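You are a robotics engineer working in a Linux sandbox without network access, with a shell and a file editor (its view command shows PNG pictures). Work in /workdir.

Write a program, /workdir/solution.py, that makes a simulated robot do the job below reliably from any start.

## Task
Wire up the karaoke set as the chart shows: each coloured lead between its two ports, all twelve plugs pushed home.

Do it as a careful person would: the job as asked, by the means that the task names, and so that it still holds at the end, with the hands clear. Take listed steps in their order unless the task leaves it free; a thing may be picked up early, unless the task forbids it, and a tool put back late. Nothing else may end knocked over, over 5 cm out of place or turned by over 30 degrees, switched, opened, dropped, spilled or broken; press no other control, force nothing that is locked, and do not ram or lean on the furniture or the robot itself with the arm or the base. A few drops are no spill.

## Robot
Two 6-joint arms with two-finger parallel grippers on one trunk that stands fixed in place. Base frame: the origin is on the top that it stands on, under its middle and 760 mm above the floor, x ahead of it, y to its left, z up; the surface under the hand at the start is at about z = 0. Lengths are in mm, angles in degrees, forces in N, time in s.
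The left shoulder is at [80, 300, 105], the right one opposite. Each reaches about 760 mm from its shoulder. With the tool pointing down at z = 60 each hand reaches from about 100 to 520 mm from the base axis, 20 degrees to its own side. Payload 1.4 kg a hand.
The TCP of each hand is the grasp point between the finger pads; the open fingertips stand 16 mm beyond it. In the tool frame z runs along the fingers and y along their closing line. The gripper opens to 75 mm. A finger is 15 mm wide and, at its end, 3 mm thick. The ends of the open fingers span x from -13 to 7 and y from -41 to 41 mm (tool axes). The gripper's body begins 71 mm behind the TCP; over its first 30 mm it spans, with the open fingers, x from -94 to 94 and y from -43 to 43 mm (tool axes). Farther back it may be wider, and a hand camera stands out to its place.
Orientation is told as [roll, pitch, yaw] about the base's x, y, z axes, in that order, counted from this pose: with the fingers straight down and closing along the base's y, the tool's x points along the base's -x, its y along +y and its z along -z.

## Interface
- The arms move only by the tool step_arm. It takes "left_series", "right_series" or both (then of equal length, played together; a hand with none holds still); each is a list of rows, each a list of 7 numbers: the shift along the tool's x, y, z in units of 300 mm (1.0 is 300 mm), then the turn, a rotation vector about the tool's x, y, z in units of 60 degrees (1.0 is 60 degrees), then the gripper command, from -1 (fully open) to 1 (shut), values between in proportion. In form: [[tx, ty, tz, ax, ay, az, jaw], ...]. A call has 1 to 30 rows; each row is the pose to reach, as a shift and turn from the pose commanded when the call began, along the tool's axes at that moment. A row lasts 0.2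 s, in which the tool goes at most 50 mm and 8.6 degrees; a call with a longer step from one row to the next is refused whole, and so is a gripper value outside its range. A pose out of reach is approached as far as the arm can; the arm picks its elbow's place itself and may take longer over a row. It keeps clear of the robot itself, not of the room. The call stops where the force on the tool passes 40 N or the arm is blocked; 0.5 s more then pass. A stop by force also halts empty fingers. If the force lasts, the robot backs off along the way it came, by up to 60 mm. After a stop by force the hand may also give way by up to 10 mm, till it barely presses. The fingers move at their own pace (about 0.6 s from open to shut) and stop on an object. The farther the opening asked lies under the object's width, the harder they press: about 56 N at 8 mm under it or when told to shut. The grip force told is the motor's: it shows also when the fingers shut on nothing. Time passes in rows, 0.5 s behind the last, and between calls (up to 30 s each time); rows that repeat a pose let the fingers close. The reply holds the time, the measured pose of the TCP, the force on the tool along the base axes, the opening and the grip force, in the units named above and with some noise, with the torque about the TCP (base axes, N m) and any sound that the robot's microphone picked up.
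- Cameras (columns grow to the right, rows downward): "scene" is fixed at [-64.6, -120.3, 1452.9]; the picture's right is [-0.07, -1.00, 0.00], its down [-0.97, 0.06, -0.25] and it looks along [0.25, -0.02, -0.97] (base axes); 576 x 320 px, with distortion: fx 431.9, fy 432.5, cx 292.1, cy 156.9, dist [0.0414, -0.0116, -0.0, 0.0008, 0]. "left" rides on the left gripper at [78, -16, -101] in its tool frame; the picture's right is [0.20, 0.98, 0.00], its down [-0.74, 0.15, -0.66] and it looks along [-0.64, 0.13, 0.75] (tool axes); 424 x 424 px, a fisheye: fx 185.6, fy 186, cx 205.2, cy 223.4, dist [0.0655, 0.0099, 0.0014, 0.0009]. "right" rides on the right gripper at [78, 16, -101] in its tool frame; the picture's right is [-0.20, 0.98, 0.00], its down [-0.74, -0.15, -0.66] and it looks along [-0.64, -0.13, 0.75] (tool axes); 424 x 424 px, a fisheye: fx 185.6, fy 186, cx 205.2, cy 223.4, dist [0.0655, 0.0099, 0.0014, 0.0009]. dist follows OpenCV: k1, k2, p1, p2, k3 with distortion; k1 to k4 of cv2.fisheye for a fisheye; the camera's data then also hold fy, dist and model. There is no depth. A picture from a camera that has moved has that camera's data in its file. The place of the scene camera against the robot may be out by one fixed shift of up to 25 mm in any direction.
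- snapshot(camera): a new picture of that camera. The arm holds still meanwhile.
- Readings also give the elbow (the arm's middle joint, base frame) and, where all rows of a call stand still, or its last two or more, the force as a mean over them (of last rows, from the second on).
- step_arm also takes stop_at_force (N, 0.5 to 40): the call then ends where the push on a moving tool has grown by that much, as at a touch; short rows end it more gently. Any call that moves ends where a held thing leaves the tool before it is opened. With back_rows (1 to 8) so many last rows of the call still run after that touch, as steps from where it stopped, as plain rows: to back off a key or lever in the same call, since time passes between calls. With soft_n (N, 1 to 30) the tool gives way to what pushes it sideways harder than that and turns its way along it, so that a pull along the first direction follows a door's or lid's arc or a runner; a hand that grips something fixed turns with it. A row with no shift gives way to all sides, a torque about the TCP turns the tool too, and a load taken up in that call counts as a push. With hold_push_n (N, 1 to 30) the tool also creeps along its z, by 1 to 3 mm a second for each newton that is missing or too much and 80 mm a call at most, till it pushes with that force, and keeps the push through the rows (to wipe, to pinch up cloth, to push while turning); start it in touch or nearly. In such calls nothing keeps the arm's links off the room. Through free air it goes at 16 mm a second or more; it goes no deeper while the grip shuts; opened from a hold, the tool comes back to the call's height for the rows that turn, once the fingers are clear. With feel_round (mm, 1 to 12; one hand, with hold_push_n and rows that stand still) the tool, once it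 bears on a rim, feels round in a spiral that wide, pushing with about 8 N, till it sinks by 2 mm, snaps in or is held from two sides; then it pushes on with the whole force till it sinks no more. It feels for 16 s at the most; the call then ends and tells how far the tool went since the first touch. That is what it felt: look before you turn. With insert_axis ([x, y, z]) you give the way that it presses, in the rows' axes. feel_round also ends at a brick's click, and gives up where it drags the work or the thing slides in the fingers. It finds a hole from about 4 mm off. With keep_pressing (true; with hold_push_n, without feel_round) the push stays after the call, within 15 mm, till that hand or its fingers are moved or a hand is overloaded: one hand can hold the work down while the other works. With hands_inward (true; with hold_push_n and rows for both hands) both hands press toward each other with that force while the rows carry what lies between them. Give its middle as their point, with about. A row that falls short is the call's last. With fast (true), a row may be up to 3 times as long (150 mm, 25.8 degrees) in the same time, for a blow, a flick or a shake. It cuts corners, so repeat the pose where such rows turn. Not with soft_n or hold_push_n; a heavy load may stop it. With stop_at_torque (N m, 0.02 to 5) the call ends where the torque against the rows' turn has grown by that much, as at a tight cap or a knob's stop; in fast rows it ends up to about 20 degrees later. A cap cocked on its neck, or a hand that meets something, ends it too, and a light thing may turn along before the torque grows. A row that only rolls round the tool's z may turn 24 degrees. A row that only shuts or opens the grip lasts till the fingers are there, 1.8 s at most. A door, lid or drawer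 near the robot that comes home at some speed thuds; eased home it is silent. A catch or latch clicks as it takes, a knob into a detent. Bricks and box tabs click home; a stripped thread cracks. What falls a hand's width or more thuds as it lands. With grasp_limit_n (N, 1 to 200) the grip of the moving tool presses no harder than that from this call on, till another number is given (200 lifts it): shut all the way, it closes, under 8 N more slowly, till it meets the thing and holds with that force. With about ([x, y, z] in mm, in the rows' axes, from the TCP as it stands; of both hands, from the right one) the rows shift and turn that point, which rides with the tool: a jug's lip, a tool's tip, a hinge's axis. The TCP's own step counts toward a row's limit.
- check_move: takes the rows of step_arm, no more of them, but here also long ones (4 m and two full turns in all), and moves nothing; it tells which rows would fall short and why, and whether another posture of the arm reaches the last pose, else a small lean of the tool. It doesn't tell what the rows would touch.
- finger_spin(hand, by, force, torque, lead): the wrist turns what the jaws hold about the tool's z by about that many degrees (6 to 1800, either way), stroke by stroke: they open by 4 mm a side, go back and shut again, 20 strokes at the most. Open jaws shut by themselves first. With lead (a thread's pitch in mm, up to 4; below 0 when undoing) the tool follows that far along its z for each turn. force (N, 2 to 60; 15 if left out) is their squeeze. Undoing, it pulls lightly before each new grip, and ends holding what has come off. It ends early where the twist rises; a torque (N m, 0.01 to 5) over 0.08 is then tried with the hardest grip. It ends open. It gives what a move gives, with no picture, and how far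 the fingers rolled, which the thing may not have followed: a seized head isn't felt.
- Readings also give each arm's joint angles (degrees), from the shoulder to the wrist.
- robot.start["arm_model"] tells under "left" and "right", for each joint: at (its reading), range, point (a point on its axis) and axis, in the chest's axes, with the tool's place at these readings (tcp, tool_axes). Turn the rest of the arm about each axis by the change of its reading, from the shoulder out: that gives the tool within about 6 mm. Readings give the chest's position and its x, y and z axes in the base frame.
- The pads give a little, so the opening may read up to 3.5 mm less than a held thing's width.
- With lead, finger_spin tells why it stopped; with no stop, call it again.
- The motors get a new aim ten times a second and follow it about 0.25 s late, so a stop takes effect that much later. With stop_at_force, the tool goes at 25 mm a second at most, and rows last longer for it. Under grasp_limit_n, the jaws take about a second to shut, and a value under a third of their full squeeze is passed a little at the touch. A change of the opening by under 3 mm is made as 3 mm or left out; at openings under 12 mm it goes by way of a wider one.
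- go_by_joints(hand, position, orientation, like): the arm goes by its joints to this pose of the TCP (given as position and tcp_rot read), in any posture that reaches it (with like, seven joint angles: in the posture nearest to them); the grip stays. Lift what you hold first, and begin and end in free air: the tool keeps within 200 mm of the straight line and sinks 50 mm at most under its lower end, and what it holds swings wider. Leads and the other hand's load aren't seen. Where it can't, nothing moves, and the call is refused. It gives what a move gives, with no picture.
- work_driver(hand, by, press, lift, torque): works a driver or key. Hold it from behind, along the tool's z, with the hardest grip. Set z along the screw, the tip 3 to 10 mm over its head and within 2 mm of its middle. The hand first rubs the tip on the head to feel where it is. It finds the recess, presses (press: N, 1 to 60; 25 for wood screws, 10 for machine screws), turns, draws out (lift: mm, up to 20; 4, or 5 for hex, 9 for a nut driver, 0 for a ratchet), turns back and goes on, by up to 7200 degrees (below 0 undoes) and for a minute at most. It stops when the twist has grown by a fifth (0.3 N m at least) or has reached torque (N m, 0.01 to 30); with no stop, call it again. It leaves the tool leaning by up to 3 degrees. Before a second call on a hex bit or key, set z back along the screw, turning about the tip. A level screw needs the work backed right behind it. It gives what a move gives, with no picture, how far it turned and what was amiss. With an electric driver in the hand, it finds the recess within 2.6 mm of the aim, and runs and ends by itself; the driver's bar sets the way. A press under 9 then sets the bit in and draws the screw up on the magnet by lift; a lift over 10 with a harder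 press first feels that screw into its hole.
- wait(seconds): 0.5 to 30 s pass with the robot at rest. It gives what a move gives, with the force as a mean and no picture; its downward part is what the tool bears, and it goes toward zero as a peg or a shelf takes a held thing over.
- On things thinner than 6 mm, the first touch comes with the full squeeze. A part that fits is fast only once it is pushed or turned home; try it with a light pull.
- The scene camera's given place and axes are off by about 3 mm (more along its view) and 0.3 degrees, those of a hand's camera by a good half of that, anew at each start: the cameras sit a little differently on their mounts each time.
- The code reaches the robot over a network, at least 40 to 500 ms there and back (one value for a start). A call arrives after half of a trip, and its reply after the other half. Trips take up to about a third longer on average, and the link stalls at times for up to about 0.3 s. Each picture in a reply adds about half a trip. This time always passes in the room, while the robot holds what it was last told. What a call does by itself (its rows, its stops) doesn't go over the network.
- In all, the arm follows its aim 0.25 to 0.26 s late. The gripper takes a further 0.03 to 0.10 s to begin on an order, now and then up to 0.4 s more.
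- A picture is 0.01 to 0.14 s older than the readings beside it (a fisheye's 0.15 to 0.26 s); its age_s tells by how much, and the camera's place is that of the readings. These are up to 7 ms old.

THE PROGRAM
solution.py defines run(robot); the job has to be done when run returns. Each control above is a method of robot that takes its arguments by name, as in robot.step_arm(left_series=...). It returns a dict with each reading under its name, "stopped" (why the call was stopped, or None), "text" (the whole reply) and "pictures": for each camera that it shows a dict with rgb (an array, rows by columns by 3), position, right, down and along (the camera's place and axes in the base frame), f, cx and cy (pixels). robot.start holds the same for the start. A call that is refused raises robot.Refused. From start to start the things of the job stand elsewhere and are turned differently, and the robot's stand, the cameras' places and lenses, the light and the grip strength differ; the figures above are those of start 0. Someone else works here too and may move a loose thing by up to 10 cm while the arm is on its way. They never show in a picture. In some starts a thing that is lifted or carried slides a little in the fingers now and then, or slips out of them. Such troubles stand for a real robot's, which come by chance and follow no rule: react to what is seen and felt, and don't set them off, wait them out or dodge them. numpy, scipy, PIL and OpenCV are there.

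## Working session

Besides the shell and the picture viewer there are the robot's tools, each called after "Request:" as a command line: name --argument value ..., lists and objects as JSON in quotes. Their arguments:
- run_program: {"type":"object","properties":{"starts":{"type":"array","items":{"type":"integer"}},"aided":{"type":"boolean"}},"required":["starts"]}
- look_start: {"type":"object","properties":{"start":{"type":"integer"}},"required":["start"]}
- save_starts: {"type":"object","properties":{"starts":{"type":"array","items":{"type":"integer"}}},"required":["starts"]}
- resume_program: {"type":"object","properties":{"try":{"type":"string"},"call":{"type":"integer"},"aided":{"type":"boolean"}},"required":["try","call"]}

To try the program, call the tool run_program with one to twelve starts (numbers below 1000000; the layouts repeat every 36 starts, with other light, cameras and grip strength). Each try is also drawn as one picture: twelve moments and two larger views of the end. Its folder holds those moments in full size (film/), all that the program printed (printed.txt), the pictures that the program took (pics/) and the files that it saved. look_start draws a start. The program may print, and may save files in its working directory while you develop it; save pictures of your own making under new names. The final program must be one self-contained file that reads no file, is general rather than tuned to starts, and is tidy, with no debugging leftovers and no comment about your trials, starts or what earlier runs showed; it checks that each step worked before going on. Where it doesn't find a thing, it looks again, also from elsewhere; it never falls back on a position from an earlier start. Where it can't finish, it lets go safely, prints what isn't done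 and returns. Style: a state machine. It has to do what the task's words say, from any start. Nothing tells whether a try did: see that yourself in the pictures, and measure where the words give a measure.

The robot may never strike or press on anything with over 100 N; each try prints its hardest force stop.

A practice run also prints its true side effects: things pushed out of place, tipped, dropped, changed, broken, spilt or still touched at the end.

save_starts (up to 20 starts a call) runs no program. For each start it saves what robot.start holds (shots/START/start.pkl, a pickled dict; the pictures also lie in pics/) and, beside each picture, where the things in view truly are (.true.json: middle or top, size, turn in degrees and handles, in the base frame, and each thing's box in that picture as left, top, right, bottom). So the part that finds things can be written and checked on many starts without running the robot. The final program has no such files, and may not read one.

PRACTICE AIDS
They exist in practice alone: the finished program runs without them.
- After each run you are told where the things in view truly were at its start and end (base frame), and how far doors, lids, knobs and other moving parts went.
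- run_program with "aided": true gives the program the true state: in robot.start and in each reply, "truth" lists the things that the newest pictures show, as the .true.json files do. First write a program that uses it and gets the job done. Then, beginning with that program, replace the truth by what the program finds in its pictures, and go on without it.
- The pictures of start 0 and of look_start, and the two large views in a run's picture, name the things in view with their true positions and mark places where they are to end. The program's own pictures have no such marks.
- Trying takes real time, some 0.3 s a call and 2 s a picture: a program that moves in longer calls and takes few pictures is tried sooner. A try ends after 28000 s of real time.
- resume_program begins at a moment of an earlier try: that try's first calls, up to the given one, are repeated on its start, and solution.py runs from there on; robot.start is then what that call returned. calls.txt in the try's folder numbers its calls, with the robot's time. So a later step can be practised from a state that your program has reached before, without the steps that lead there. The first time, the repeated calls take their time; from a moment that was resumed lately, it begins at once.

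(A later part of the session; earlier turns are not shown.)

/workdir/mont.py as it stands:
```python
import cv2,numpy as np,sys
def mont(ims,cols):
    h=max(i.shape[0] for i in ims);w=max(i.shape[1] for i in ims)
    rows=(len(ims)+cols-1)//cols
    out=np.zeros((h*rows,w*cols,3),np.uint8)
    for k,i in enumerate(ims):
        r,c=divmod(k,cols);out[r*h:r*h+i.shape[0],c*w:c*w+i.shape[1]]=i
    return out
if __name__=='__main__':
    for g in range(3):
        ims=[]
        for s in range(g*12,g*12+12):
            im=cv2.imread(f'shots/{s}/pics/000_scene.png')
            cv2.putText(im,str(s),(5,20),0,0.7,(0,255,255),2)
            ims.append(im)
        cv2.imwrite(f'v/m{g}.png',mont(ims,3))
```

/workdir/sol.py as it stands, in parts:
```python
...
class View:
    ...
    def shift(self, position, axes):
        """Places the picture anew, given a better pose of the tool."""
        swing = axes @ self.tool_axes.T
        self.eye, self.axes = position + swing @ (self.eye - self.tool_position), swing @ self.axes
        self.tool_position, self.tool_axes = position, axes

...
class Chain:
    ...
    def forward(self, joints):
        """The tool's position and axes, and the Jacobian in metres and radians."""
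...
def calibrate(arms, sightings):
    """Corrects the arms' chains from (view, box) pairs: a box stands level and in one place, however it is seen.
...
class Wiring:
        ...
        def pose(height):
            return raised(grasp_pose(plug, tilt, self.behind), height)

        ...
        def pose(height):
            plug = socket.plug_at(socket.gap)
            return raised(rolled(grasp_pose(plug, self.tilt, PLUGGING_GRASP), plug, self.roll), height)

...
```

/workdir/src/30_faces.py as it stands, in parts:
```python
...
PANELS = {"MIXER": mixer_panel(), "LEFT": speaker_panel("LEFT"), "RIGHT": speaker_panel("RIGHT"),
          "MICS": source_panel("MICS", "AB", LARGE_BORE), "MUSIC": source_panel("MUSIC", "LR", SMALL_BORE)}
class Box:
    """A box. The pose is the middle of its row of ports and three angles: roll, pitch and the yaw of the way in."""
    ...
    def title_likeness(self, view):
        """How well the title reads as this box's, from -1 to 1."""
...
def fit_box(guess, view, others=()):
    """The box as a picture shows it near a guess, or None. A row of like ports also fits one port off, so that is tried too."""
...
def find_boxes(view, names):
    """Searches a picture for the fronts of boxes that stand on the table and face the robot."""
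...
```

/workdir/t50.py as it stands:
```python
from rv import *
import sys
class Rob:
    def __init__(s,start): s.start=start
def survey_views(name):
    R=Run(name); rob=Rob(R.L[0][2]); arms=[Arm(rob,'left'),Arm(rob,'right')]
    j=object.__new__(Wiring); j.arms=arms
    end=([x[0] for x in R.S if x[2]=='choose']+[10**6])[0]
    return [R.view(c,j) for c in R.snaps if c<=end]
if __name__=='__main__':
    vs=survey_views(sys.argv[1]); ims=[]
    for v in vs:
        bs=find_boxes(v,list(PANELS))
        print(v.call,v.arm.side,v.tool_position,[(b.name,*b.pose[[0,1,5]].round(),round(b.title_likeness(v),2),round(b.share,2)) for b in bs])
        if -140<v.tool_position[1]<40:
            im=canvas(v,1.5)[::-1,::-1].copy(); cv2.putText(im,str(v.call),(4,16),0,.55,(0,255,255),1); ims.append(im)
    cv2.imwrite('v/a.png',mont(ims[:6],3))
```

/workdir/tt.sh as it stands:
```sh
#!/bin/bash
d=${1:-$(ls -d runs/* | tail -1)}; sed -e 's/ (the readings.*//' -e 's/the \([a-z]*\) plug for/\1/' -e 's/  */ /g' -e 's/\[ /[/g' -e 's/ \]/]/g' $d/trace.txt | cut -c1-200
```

View /workdir/v/a.png

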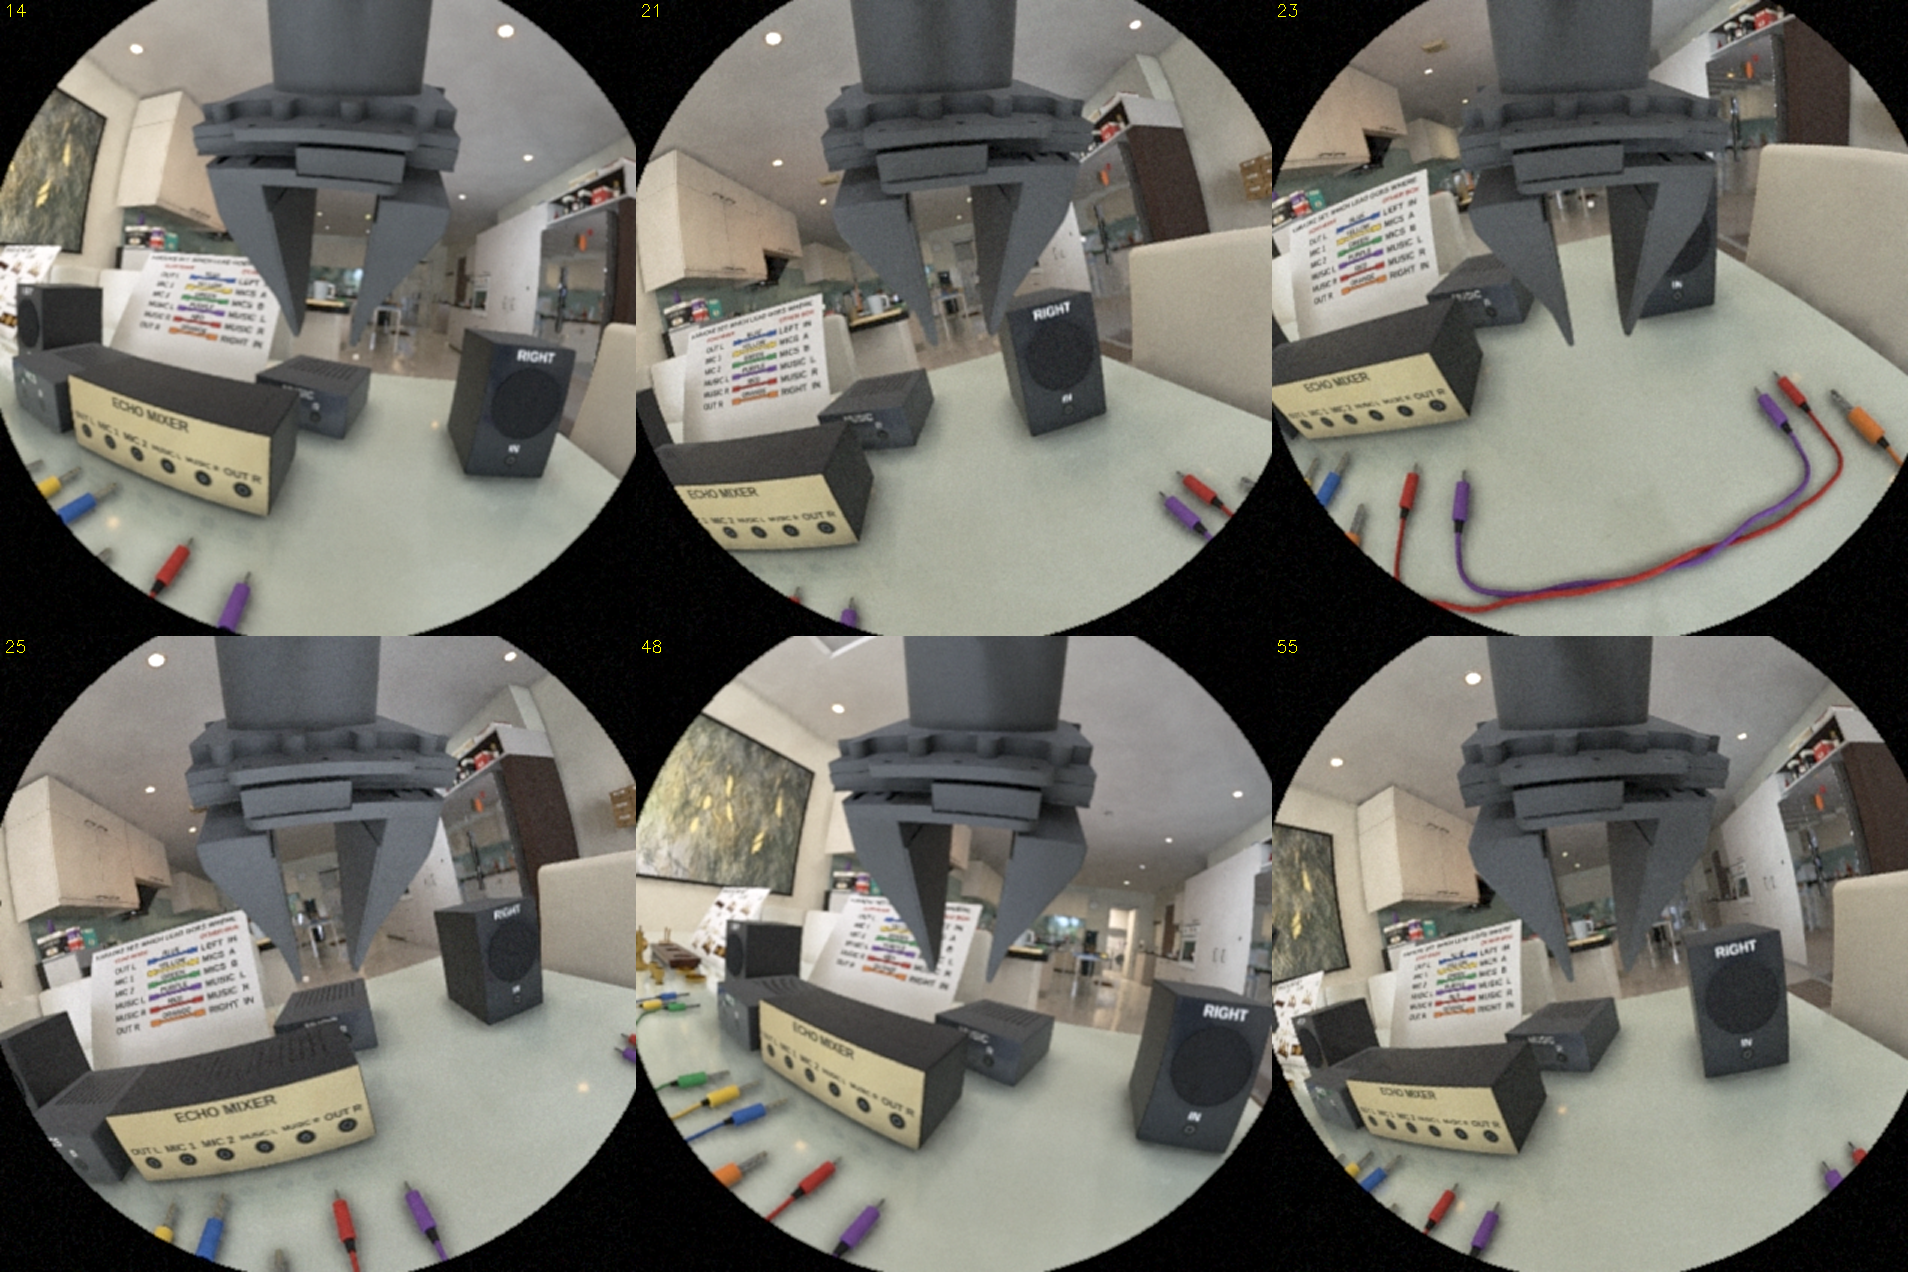

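```bash
cd /workdir && cat > t51.py <<'EOF'
from t50 import *
vs=survey_views(sys.argv[1]); arms=list({id(v.arm):v.arm for v in vs}.values())
S=[(v,b) for v in vs[:14] for b in find_boxes(v,list(PANELS))]
B=calibrate(arms,S); print({n:b.pose[[0,1,5]] for n,b in B.items()})
for v in vs:
    v.shift(*v.arm.chain.forward(v.joints)[:2])
    if v.tool_position[1]<60:
        bs=find_boxes(v,list(PANELS))
        print(v.call,v.arm.side,v.tool_position,[(b.name,b.pose,round(float(b.title_likeness(v)),2),round(float(b.share),2)) for b in bs])
        for x,y in ((540,0),(560,0),(560,20),(540,20)):
            b=fit_box(Box('MUSIC',[x,y],0),v,list(B.values()))
            if b: print('      fit',b.pose,'%.2f %.2f'%(b.title_likeness(v),b.share)); break
EOF
python t51.py 046_start55; ls shots | head -50; cat shots/19/pics/000_scene.true.json 2>/dev/null | head -c 600
```

```text
{'MIXER': array([357.7, 149.6,   0.5]), 'LEFT': array([434.7, 534.2,  -0.5]), 'MICS': array([360.8, 381.6,  -4.4]), 'RIGHT': array([ 453.9, -238.6,   -5.2])}
14 left [293.  -18.9 201.8] [('MIXER', array([358.3, 149.6,  28.8,   0. ,  -0.3,   0.5]), 0.88, 0.94), ('RIGHT', array([ 453.6, -238.2,   29.9,   -0.1,   -0.1,   -4.6]), 0.94, 0.65)]
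      fit [536.1  44.1  28.4   1.5  -0.9  -6.1] 0.46 0.75
17 right [ 288.8 -300.9  213.6] [('RIGHT', array([ 451.8, -238.9,   30.2,   -0.2,    0.4,   -5.6]), 0.92, 0.76)]
19 right [ 282.2 -301.   144.9] []
21 right [ 279.7 -119.5  207. ] [('RIGHT', array([ 455.5, -238.6,   29.6,    0.6,    0.9,   -6.2]), 0.92, 0.82)]
      fit [541.9  47.1  25.4   0.8  -1.6 -11. ] 0.62 0.00
23 right [ 273.2 -119.4  144. ] []
      fit [539.1  45.4  28.    1.5  -0.6 -10. ] 0.60 0.00
25 right [274.7  33.6 206.1] [('MIXER', array([354.8, 147.9,  29.4,   0.2,  -0.9,   1.2]), 0.92, 0.96), ('RIGHT', array([ 455.5, -240.4,   29.8,    0.2,    0.3,   -6.3]), 0.91, 0.75)]
48 left [292.3 -21.2 202.1] [('MIXER', array([358.4, 150.7,  29.4,   0.2,  -0.2,   0.4]), 0.88, 0.93), ('RIGHT', array([ 453.9, -238.9,   29.3,   -0.9,   -1.3,   -9.2]), 0.88, 0.88)]
      fit [534.7  44.3  29.5   1.4  -1.4  -7.5] 0.51 0.75
51 right [ 289.8 -303.8  213.8] [('RIGHT', array([ 452.3, -237.3,   31.8,    0.3,   -0.1,   -5.9]), 0.92, 0.88)]
53 right [ 282.4 -300.1  145.4] []
55 right [ 278.4 -119.8  209.6] [('RIGHT', array([ 455.7, -238.3,   28.9,    0.6,    1. ,   -5.7]), 0.94, 0.88), ('MUSIC', array([541. ,  49.1,  26.7,   2. ,   0.3,  -9. ]), 0.87, 0.0)]
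      fit [538.   48.1  28.    1.9   0.   -8.6] 0.86 0.00
57 right [ 272.6 -120.2  145.4] []
59 right [274.2  30.7 207. ] [('MIXER', array([354.4, 149.5,  30. ,   0.5,  -0.8,   1.3]), 0.91, 0.95), ('RIGHT', array([ 453.8, -236.5,   28.7,    0.8,    0.3,   -4.2]), 0.9, 0.88)]
      fit [529.3  44.8  31.7  -0.1  -1.4  -8.4] 0.51 0.67
82 left [292.2 -17.1 198.7] [('MIXER', array([358.4, 148.4,  28.7,  -0.2,  -0.3,   0.5]), 0.92, 0.95), ('RIGHT', array([ 453.4, -238.7,   30.6,    0.2,    0.5,   -4.6]), 0.88, 0.9)]
85 right [ 290.6 -298.1  211.4] [('RIGHT', array([ 451.4, -239.2,   29.6,   -0.4,    0.4,   -6.7]), 0.95, 0.88)]
      fit [526.5 -13.4  28.4   0.2   0.4  -0.5] 0.03 0.00
87 right [ 283.  -300.5  145.9] [('RIGHT', array([ 452.2, -239.6,   30.9,   -0.2,    0.6,   -7.1]), 0.9, 0.77)]
      fit [531.2 -10.8  29.1   0.2   1.5  -0.6] -0.18 0.00
89 right [ 279.6 -117.2  205.1] []
      fit [538.2  45.2  26.    0.9  -1.   -8.6] 0.72 0.50
91 right [ 273.7 -118.4  146.7] [('MIXER', array([354.6, 147.2,  29.2,  -0. ,  -0.6,   0.8]), 0.0, 0.92)]
      fit [538.3  45.2  26.7   1.9  -0.9  -9.2] 0.70 0.75
93 right [274.1  33.4 201.6] [('MIXER', array([354.1, 146.6,  28.7,  -0.2,  -0.8,   1.1]), 0.91, 0.95), ('RIGHT', array([ 455. , -243.6,   29.5,    0.9,    2.3,   -6. ]), 0.85, 0.0)]
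0
1
10
11
12
13
14
15
16
17
18
19
2
20
21
22
23
24
25
26
27
28
29
3
30
31
32
33
34
35
4
5
6
7
8
9
{"time_s": 0.0, "things": [{"name": "blue lead", "centre": [208.0, 409.0, 3.0], "corners": [[191.0, 198.0, 2.0], [260.0, 185.0, 7.0], [297.0, 621.0, 7.0], [223.0, 619.0, 2.0]], "top_z": 7.0, "box": [174, 186, 319, 245]}, {"name": "blue plug", "centre": [294.0, 180.0, 8.0], "size": [15.0, 15.0, 72.0], "yaw": -98.0, "tilt": 90, "foot_top_z": [0.0, 15.0], "box": [286, 181, 303, 189]}, {"name": "blue plug", "centre": [331.0, 619.0, 8.0], "size": [15.0, 15.0, 72.0], "yaw": -94.0, "tilt": 90, "foot_top_z": [0.0, 15.0], "box": [157, 223, 176, 235]}, {"name": "yellow lead", "centre": [201.0, 405.0, 4.
```

```bash
cd /workdir && ls shots/19/pics runs/046_start55/pics | head -20; python - <<'EOF'
import cv2
from mont import mont
ims=[cv2.resize(cv2.imread(f)[40:300,100:500],None,fx=2,fy=2,interpolation=cv2.INTER_CUBIC) for f in ['shots/19/pics/000_scene.png','runs/046_start55/pics/000_scene.png','shots/7/pics/000_scene.png','shots/16/pics/000_scene.png']]
cv2.imwrite('v/a.png',mont(ims,2))
EOF
grep -h "MUSIC(" runs/0[34]*/trace.txt | awk 'NR>0' | head -0; for d in runs/03[2-9]* runs/04[0156]*; do echo -n "$d "; grep -m1 "MUSIC(" $d/trace.txt; done 2>/dev/null | cut -c6-140
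```

```text
runs/046_start55/pics:
000_left.json
000_left.png
000_right.json
000_right.png
000_scene.json
000_scene.png
007_left.json
007_left.png
010_left.json
010_left.png
013_left.json
013_left.png
016_left.json
016_left.png
019_left.json
019_left.png
023_right.json
023_right.png
026_right.json
032_start0  106 LEFT(439,234,-0.3) MICS(439,74,-0.2) MIXER(349,-146,0.4) MUSIC(426,-366,1.9) RIGHT(457,-531,-6.7) 
033_start0 runs/034_start0 runs/035_start0   34 LEFT(440,235,-0.2) MICS(440,75,-0.2) MIXER(350,-145,0.5) MUSIC(426,-366,2.0) RIGHT(456,
035_start18   34 LEFT(440,186,-0.1) MICS(425,31,-0.4) MIXER(361,-199,0.3) MUSIC(458,-423,-0.6) RIGHT(466,-579,-10.9) 
036_start10   34 LEFT(439,233,-0.4) MICS(417,79,-3.4) MIXER(349,-149,1.4) MUSIC(486,-300,-1.4) RIGHT(446,-523,-3.1) 
036_start18   34 LEFT(440,186,-0.1) MICS(425,31,-0.4) MIXER(361,-199,0.3) MUSIC(458,-423,-0.5) RIGHT(465,-579,-10.9) 
037_start18   34 LEFT(440,186,-0.1) MICS(425,31,-0.5) MIXER(361,-199,0.3) MUSIC(458,-423,-0.7) RIGHT(465,-579,-11.0) 
037_start29   34 LEFT(438,234,-0.8) MICS(419,79,0.8) MIXER(349,-107,-0.7) MUSIC(521,-276,-12.0) RIGHT(457,-521,-13.5) 
038_start18   34 LEFT(440,185,-0.2) MICS(425,31,-0.5) MIXER(361,-199,0.3) MUSIC(458,-423,-0.4) RIGHT(465,-579,-11.1) 
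038_start29   34 LEFT(438,234,-0.9) MICS(419,79,0.8) MIXER(350,-107,-0.8) MUSIC(522,-276,-11.8) RIGHT(455,-521,-16.7) 
039_start43   34 LEFT(446,532,-1.7) MICS(443,373,-0.2) MIXER(349,153,-1.1) MUSIC(503,-10,14.1) RIGHT(449,-233,-2.7) 
039_start65   34 LEFT(438,238,0.4) MICS(420,82,1.4) MIXER(353,-143,-0.2) MUSIC(526,-274,-11.5) RIGHT(463,-519,-12.5) 
040_start37   34 LEFT(439,232,-0.2) MICS(405,78,-1.0) MIXER(357,-146,0.0) MUSIC(495,-328,4.1) RIGHT(450,-534,-7.7) 
040_start39   34 LEFT(438,235,-0.1) MICS(407,77,-0.3) MIXER(359,-149,0.3) MUSIC(502,-322,2.0) RIGHT(443,-527,0.3) 
040_start58   34 LEFT(442,233,-0.1) MICS(418,80,1.6) MIXER(364,-151,0.4) MUSIC(518,-285,-10.1) RIGHT(478,-527,0.2) 
040_start79   34 LEFT(444,532,-1.4) MICS(441,372,-0.4) MIXER(347,153,-1.3) MUSIC(500,-10,12.9) RIGHT(444,-233,-4.0) 
041_start52   34 LEFT(436,534,-0.1) MICS(371,374,2.7) MIXER(359,149,0.4) MUSIC(445,-77,4.6) RIGHT(458,-228,-7.4) 
041_start62   34 LEFT(437,234,0.1) MICS(438,74,0.2) MIXER(359,-151,0.5) MUSIC(506,-327,10.8) RIGHT(452,-528,0.8) 
041_start66   34 LEFT(439,233,-0.2) MICS(355,73,-1.2) MIXER(360,-151,0.1) MUSIC(534,-299,4.0) RIGHT(444,-533,-1.5) 
041_start94   34 LEFT(439,235,-0.7) MICS(414,81,1.4) MIXER(358,-149,-0.0) MUSIC(514,-283,-10.5) RIGHT(470,-526,0.0) 
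045_start102   34 LEFT(439,232,-0.3) MICS(352,72,-1.5) MIXER(358,-153,0.2) MUSIC(531,-301,3.4) RIGHT(441,-534,-2.5) 
045_start46   34 LEFT(438,235,-0.5) MICS(416,80,-3.3) MIXER(348,-148,1.4) MUSIC(482,-300,-1.7) RIGHT(443,-523,-2.4) 
045_start53   34 LEFT(440,536,-0.5) MICS(424,384,-3.6) MIXER(358,151,0.0) MUSIC(438,-74,0.4) RIGHT(445,-236,-6.7) 
045_start56   34 LEFT(439,185,0.2) MICS(431,28,3.4) MIXER(358,-200,-0.1) MUSIC(487,-397,0.2) RIGHT(450,-587,-0.5) 
046_start138   34 LEFT(439,233,-0.3) MICS(354,73,-1.2) MIXER(360,-152,0.2) MUSIC(535,-299,4.2) RIGHT(442,-532,-2.8) 
046_start55 runs/046_start61   34 LEFT(441,533,-0.8) MICS(441,373,-0.3) MIXER(361,149,-0.0) MUSIC(441,-77,0.2) RIGHT(466,-235,-11.0) 
046_start89   34 LEFT(443,534,-0.5) MICS(427,382,-3.9) MIXER(361,149,-0.1) MUSIC(440,-76,0.1) RIGHT(447,-238,-6.9) 
```

View /workdir/v/a.png

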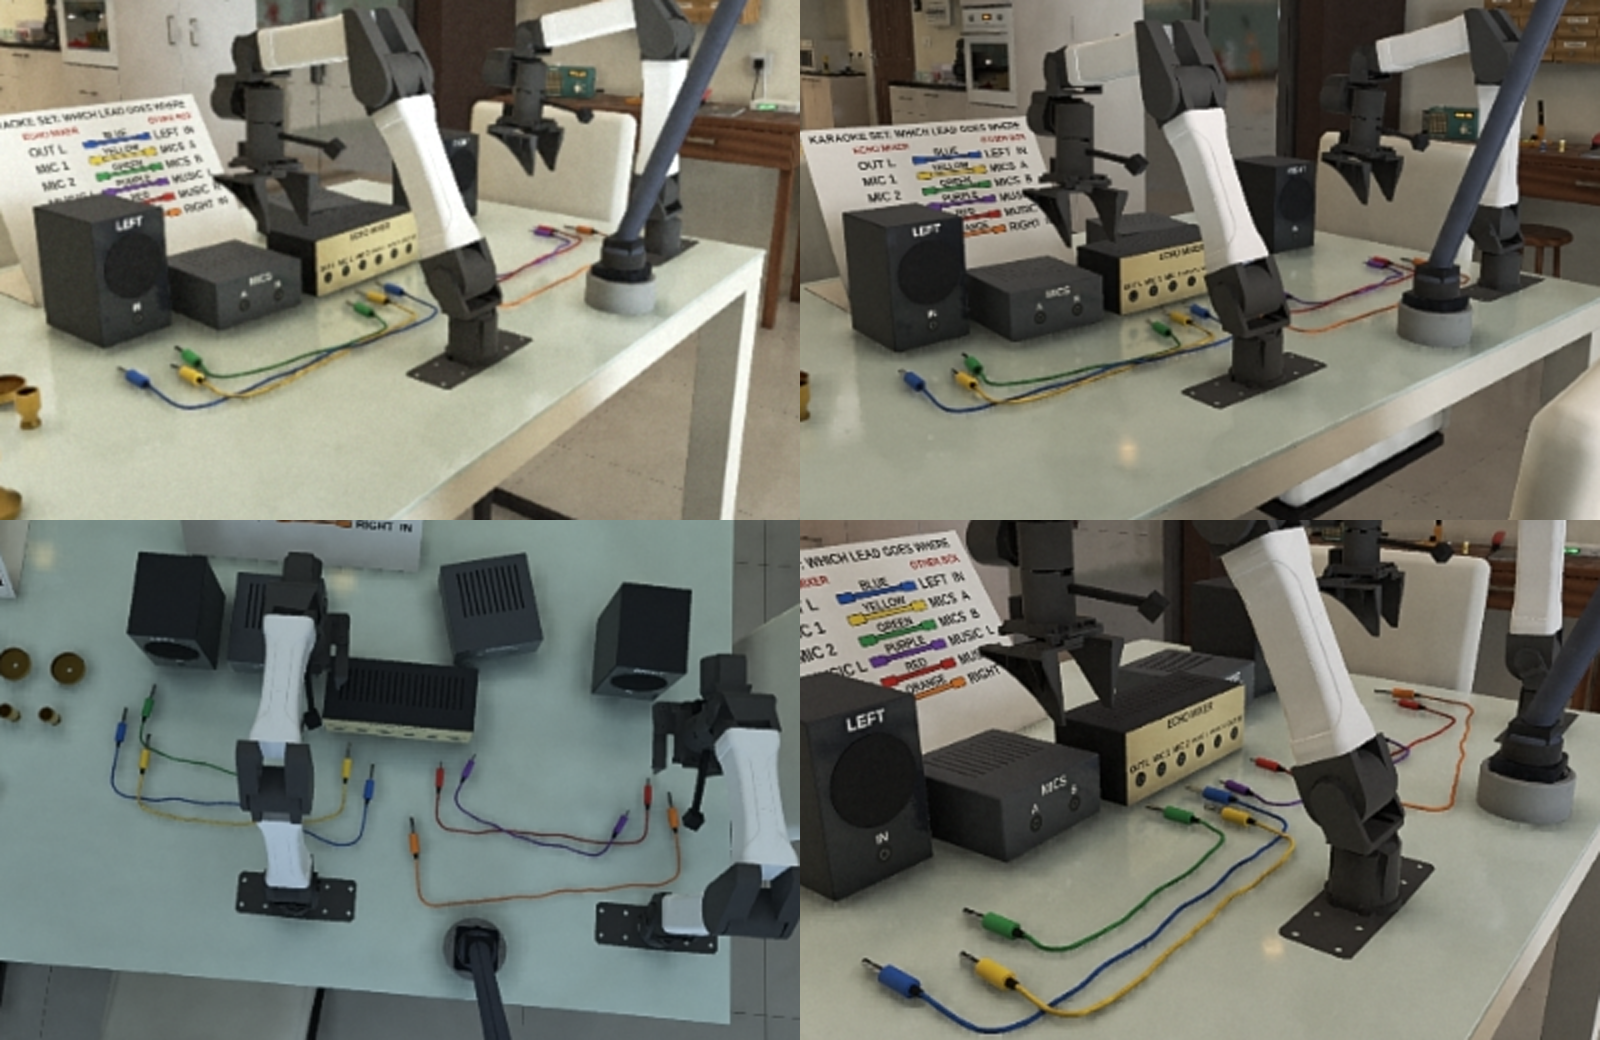

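```bash
cd /workdir && for d in 039_start65 041_start94 040_start58 045_start46; do echo $d; ./tt.sh runs/$d | grep -E "MUSIC\(|PICK (purple|red) MUSIC" | sed -e 's/LEFT.*MIXER/MIXER/' | cut -c1-120; done; ./tt.sh runs/041_start94 | sed -n '/MAKE_ROOM/,/LOCATE/p' | head -60 | cut -c1-130
```

```text
039_start65
 34 MIXER(353,-143,-0.2) MUSIC(526,-274,-11.5) RIGHT(463,-519,-12.5) 
 54 MIXER(353,-143,-0.2) MUSIC(538,-290,-2.5) RIGHT(463,-519,-12.5) 
 74 MIXER(353,-143,-0.2) MUSIC(553,-304,6.0) RIGHT(463,-519,-12.5) 
 78 MIXER(353,-143,-0.2) MUSIC(557,-303,7.8) RIGHT(463,-519,-12.5) 
 98 MIXER(353,-143,-0.2) MUSIC(563,-310,9.9) RIGHT(463,-519,-12.5) 
 102 MIXER(353,-143,-0.2) MUSIC(564,-308,12.4) RIGHT(463,-519,-12.5) 
 106 MIXER(353,-143,-0.2) MUSIC(564,-309,12.2) RIGHT(463,-519,-12.5) 
 475 PICK purple MUSIC L right tilt 42 14 8.0 [251.2 -450.8 5. -1.3 -29.4] spot None
 512 PICK red MUSIC R right tilt 46 0 8.0 [263.3 -570.2 4.6 -2.5 -19.2] spot None
 817 MIXER(352,-142,-0.2) MUSIC(564,-310,12.2) RIGHT(463,-522,-12.0) 
041_start94
 34 MIXER(358,-149,-0.0) MUSIC(514,-283,-10.5) RIGHT(470,-526,0.0) 
 54 MIXER(358,-149,-0.0) MUSIC(521,-301,-3.4) RIGHT(470,-526,0.0) 
 58 MIXER(358,-149,-0.0) MUSIC(523,-298,-3.7) RIGHT(470,-526,0.0) 
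 78 MIXER(358,-149,-0.0) MUSIC(533,-313,3.9) RIGHT(470,-526,0.0) 
 98 MIXER(358,-149,-0.0) MUSIC(546,-322,10.8) RIGHT(470,-526,0.0) 
 102 MIXER(358,-149,-0.0) MUSIC(545,-319,11.0) RIGHT(470,-526,0.0) 
 453 PICK purple MUSIC L right tilt 46 25 10 8.0 [249. -469.1 5.8 -0.4 -44.1] spot None
 493 PICK red MUSIC R right tilt 46 0 15 8.0 [244.5 -571. 6. -0.2 -17.8] spot None
 826 MIXER(358,-149,-0.0) MUSIC(547,-320,10.9) RIGHT(470,-530,2.5) 
040_start58
 34 MIXER(364,-151,0.4) MUSIC(518,-285,-10.1) RIGHT(478,-527,0.2) 
 54 MIXER(364,-151,0.4) MUSIC(533,-300,-0.3) RIGHT(478,-527,0.2) 
 58 MIXER(364,-151,0.4) MUSIC(539,-307,1.8) RIGHT(478,-527,0.2) 
 78 MIXER(364,-151,0.4) MUSIC(552,-321,9.6) RIGHT(478,-527,0.2) 
 82 MIXER(364,-151,0.4) MUSIC(558,-321,13.2) RIGHT(478,-527,0.2) 
 430 PICK purple MUSIC L right tilt 20 0 0 [253.1 -472.3 5.6 -0.4 -43.] spot [385. -364.3]
 464 PICK purple MUSIC L right tilt 20 0 0 [382.1 -371.2 5.1 -2.1 36.3] spot [355. -335.2]
 490 PICK purple MUSIC L right tilt 33 0 0 [351.2 -340.7 4.1 -3.3 43.9] spot [325. -304.7]
 514 PICK purple MUSIC L right tilt 20 0 0 [319.2 -311.1 4.6 -1.3 57.5] spot [340. -383.1]
 540 PICK purple MUSIC L right tilt 20 0 0 [335.4 -383.1 4.6 -3.2 19.7] spot [310. -347.1]
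 570 PICK purple MUSIC L right tilt 20 0 0 [305. -353.2 4.3 -2.2 37.8] spot [295. -401.2]
 607 PICK purple MUSIC L right tilt 20 0 0 [294.1 -401. 5.4 -0.7 8.] spot [310. -353.]
 637 PICK purple MUSIC L right tilt 20 0 0 [305.9 -356.8 3.9 -4.1 33.] spot [355. -332.8]
 664 PICK purple MUSIC L right tilt 20 0 0 [350.7 -337.9 4.5 -3. 43.6] spot [385. -361.9]
 690 PICK purple MUSIC L right tilt 33 0 0 [383. -365.7 5.8 -0.1 35.4] spot [325. -305.7]
 757 PICK red MUSIC R right tilt 46 0 8.0 [251.6 -574.1 5.2 -1.2 -18.9] spot None
 915 PICK red MUSIC R right tilt 20 0 0 [251.4 -573.8 5.3 -1.1 -18.5] spot [385. -465.8]
 979 PICK red MUSIC R right tilt 46 0 8.0 [383.8 -471. 4.9 -2.6 34.8] spot None
1046 MIXER(365,-151,0.0) MUSIC(559,-320,12.6) RIGHT(477,-535,4.1) 
045_start46
 34 MIXER(348,-148,1.4) MUSIC(482,-300,-1.7) RIGHT(443,-523,-2.4) 
 54 MIXER(348,-148,1.4) MUSIC(497,-313,6.8) RIGHT(443,-523,-2.4) 
 74 MIXER(348,-148,1.4) MUSIC(510,-323,14.1) RIGHT(443,-523,-2.4) 
 94 MIXER(348,-148,1.4) MUSIC(522,-330,19.6) RIGHT(443,-523,-2.4) 
 98 MIXER(348,-148,1.4) MUSIC(521,-325,19.1) RIGHT(443,-523,-2.4) 
 443 PICK purple MUSIC L right tilt 46 15 15 8.0 [248.4 -473.2 6.2 0.4 -44.2] spot None
 530 PICK red MUSIC R right tilt 46 0 15 8.0 [258.7 -571.5 5. -2.4 -14.7] spot None
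 742 MIXER(348,-147,1.6) MUSIC(523,-326,18.5) RIGHT(442,-524,-2.3) 
 34 MAKE_ROOM red MUSIC R right
 44 press 3.0 [487. -348.4 44.6] [-2.3 0.9 -1.5] box [512.3 -286.6 -12.2] f [-3. 0. 0.]
 45 press 3.4 [487.3 -349.6 42.7] [-4. 1.2 -4.2] box [512.3 -286.6 -12.2] f [-3. 1. -0.]
 46 press 4.0 [487.2 -350. 43.8] [-6.1 2. -4.8] box [512.3 -286.6 -12.2] f [-4. 2. -0.]
 47 press 5.0 [491. -352.8 45.8] [-4.4 0.6 -3.9] box [512.3 -286.6 -12.2] f [-6. 1. -0.]
 48 press 5.6 [497.3 -356.4 50.6] [-0.2 -2.1 0.7] box [512.3 -286.6 -12.2] f [-5. 2. 0.]
 49 press 5.6 [500. -357.5 47.7] [0.2 -3. 0.1] box [512.3 -286.6 -12.2] f [-4. 1. -1.]
 50 press 5.5 [501.6 -358.3 46.8] [-0.5 -3.5 -0.1] box [512.3 -286.6 -12.2] f [-6. 0. 0.]
 51 press 5.4 [503.3 -357.9 46.4] [-1. -2.7 -0.1] box [512.3 -286.6 -12.2] f [-5. 1. 1.]
 52 press 5.5 [505.1 -359.9 45.6] [-1.3 -3.6 -0.8] box [512.3 -286.6 -12.2] f [-6. 1. -1.]
 53 press 5.6 [505.6 -359.8 46.6] [-0.9 -4. -0.] box [512.3 -286.6 -12.2] f [-6. 1. -0.]
 54 LEFT(439,235,-0.7) MICS(414,81,1.4) MIXER(358,-149,-0.0) MUSIC(521,-301,-3.4) RIGHT(470,-526,0.0) 
 bl(282,334,3) ye(232,284,5) gr(326,241,-6) gr(284,-27,-9) ye(267,-64,9) bl(289,-107,1) or(227,-183,3) re(294,-218,-7) pu(280,-261
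 54 MAKE_ROOM red MUSIC R right
 58 LEFT(439,235,-0.7) MICS(414,81,1.4) MIXER(358,-149,-0.0) MUSIC(523,-298,-3.7) RIGHT(470,-526,0.0) 
 bl(282,334,3) ye(232,284,5) gr(326,241,-6) gr(284,-27,-9) ye(267,-64,9) bl(289,-107,1) or(227,-183,3) re(294,-218,-7) pu(280,-261
 58 MAKE_ROOM purple MUSIC L right
 68 press 3.0 [505.1 -362.9 43.8] [-2. 0. -2.2] box [522.3 -299.7 -5.] f [-2. -0. -0.]
 69 press 3.3 [505.4 -363.4 43.2] [-4. 0.4 -3.9] box [522.3 -299.7 -5.] f [-5. 0. -0.]
 70 press 3.9 [505.6 -363.5 42.6] [-6. 1.2 -5.9] box [522.3 -299.7 -5.] f [-6. 1. 0.]
 71 press 4.8 [511.4 -367.3 48.2] [-2.4 -1.3 -2.] box [522.3 -299.7 -5.] f [-4. 1. -0.]
 72 press 5.2 [514.5 -368.8 47.1] [-1.6 -2.8 -2.] box [522.3 -299.7 -5.] f [-5. 0. -0.]
 73 press 5.4 [518.7 -369.9 48.5] [0.3 -4.2 -0.1] box [522.3 -299.7 -5.] f [-6. -0. 0.]
 74 press 5.3 [519.3 -368.7 46.] [-1.4 -3.2 -1.4] box [522.3 -299.7 -5.] f [-5. -0. 0.]
 75 press 5.4 [522.2 -371. 46.6] [-0.7 -4.7 -0.7] box [522.3 -299.7 -5.] f [-5. -0. 0.]
 76 press 5.5 [524.8 -371.3 46.] [-0.4 -5. -1.1] box [522.3 -299.7 -5.] f [-4. -0. -0.]
 77 press 5.5 [525. -371.1 46.7] [-0.3 -5.2 -0.3] box [522.3 -299.7 -5.] f [-6. 0. -0.]
 78 LEFT(439,235,-0.7) MICS(414,81,1.4) MIXER(358,-149,-0.0) MUSIC(533,-313,3.9) RIGHT(470,-526,0.0) 
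 bl(282,334,3) ye(232,284,5) gr(326,241,-6) gr(284,-27,-9) ye(267,-64,9) bl(289,-107,1) or(227,-183,3) re(294,-218,-7) pu(280,-261
 78 MAKE_ROOM purple MUSIC L right
 88 press 3.0 [524.8 -374.8 44.3] [-2.6 -0.3 -2.1] box [534.6 -311.8 2.7] f [-3. -0. -0.]
 89 press 3.4 [525. -375.4 42.9] [-4.5 -0.5 -4.6] box [534.6 -311.8 2.7] f [-4. -0. 0.]
 90 press 4.1 [525.2 -375.9 42.6] [-6.4 -0.4 -6.6] box [534.6 -311.8 2.7] f [-6. -1. -1.]
 91 press 5.0 [530. -377.6 47.8] [-3.7 -1.5 -3.3] box [534.6 -311.8 2.7] f [-5. -0. 0.]
 92 press 5.6 [536.1 -379. 51.] [0.4 -2.9 0.7] box [534.6 -311.8 2.7] f [-4. 0. -0.]
 93 press 5.5 [536.4 -378.4 46.5] [-1.3 -2.8 -1.6] box [534.6 -311.8 2.7] f [-6. -1. 0.]
 94 press 5.8 [539.9 -380. 48.1] [0.1 -4.3 0.1] box [534.6 -311.8 2.7] f [-6. -1. -1.]
 95 press 5.8 [542.4 -379.8 48.4] [0.6 -4.5 1.2] box [534.6 -311.8 2.7] f [-6. -1. -0.]
 96 press 5.7 [543.3 -380. 45.5] [-0.5 -4.7 -0.7] box [534.6 -311.8 2.7] f [-6. -1. -0.]
 97 press 5.8 [543.9 -379.7 47.2] [0. -4.8 0.6] box [534.6 -311.8 2.7] f [-7. -1. 0.]
 98 LEFT(439,235,-0.7) MICS(414,81,1.4) MIXER(358,-149,-0.0) MUSIC(546,-322,10.8) RIGHT(470,-526,0.0) 
 bl(282,334,3) ye(232,284,5) gr(326,241,-6) gr(284,-27,-9) ye(267,-64,9) bl(289,-107,1) or(227,-183,3) re(294,-218,-7) pu(280,-261
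 98 MAKE_ROOM purple MUSIC L right
 102 LEFT(439,235,-0.7) MICS(414,81,1.4) MIXER(358,-149,-0.0) MUSIC(545,-319,11.0) RIGHT(470,-526,0.0) 
 bl(282,334,3) ye(232,284,5) gr(326,241,-6) gr(284,-27,-9) ye(267,-64,9) bl(289,-107,1) or(227,-183,3) re(294,-218,-7) pu(280,-261
 102 LOCATE red MIXER MUSIC R right
```

```bash
cd /workdir && python - <<'EOF'
import cv2,json,numpy as np
from mont import mont
ims=[]
for s in range(36):
    im=cv2.imread(f'shots/{s}/pics/000_scene.png'); cv2.putText(im,str(s),(4,24),0,.9,(0,255,255),2); ims.append(cv2.resize(im,(480,267),interpolation=cv2.INTER_AREA))
cv2.imwrite('v/a.png',mont(ims[:20],4)); cv2.imwrite('v/b.png',mont(ims[20:],4))
EOF
```

```text
(no output)
```

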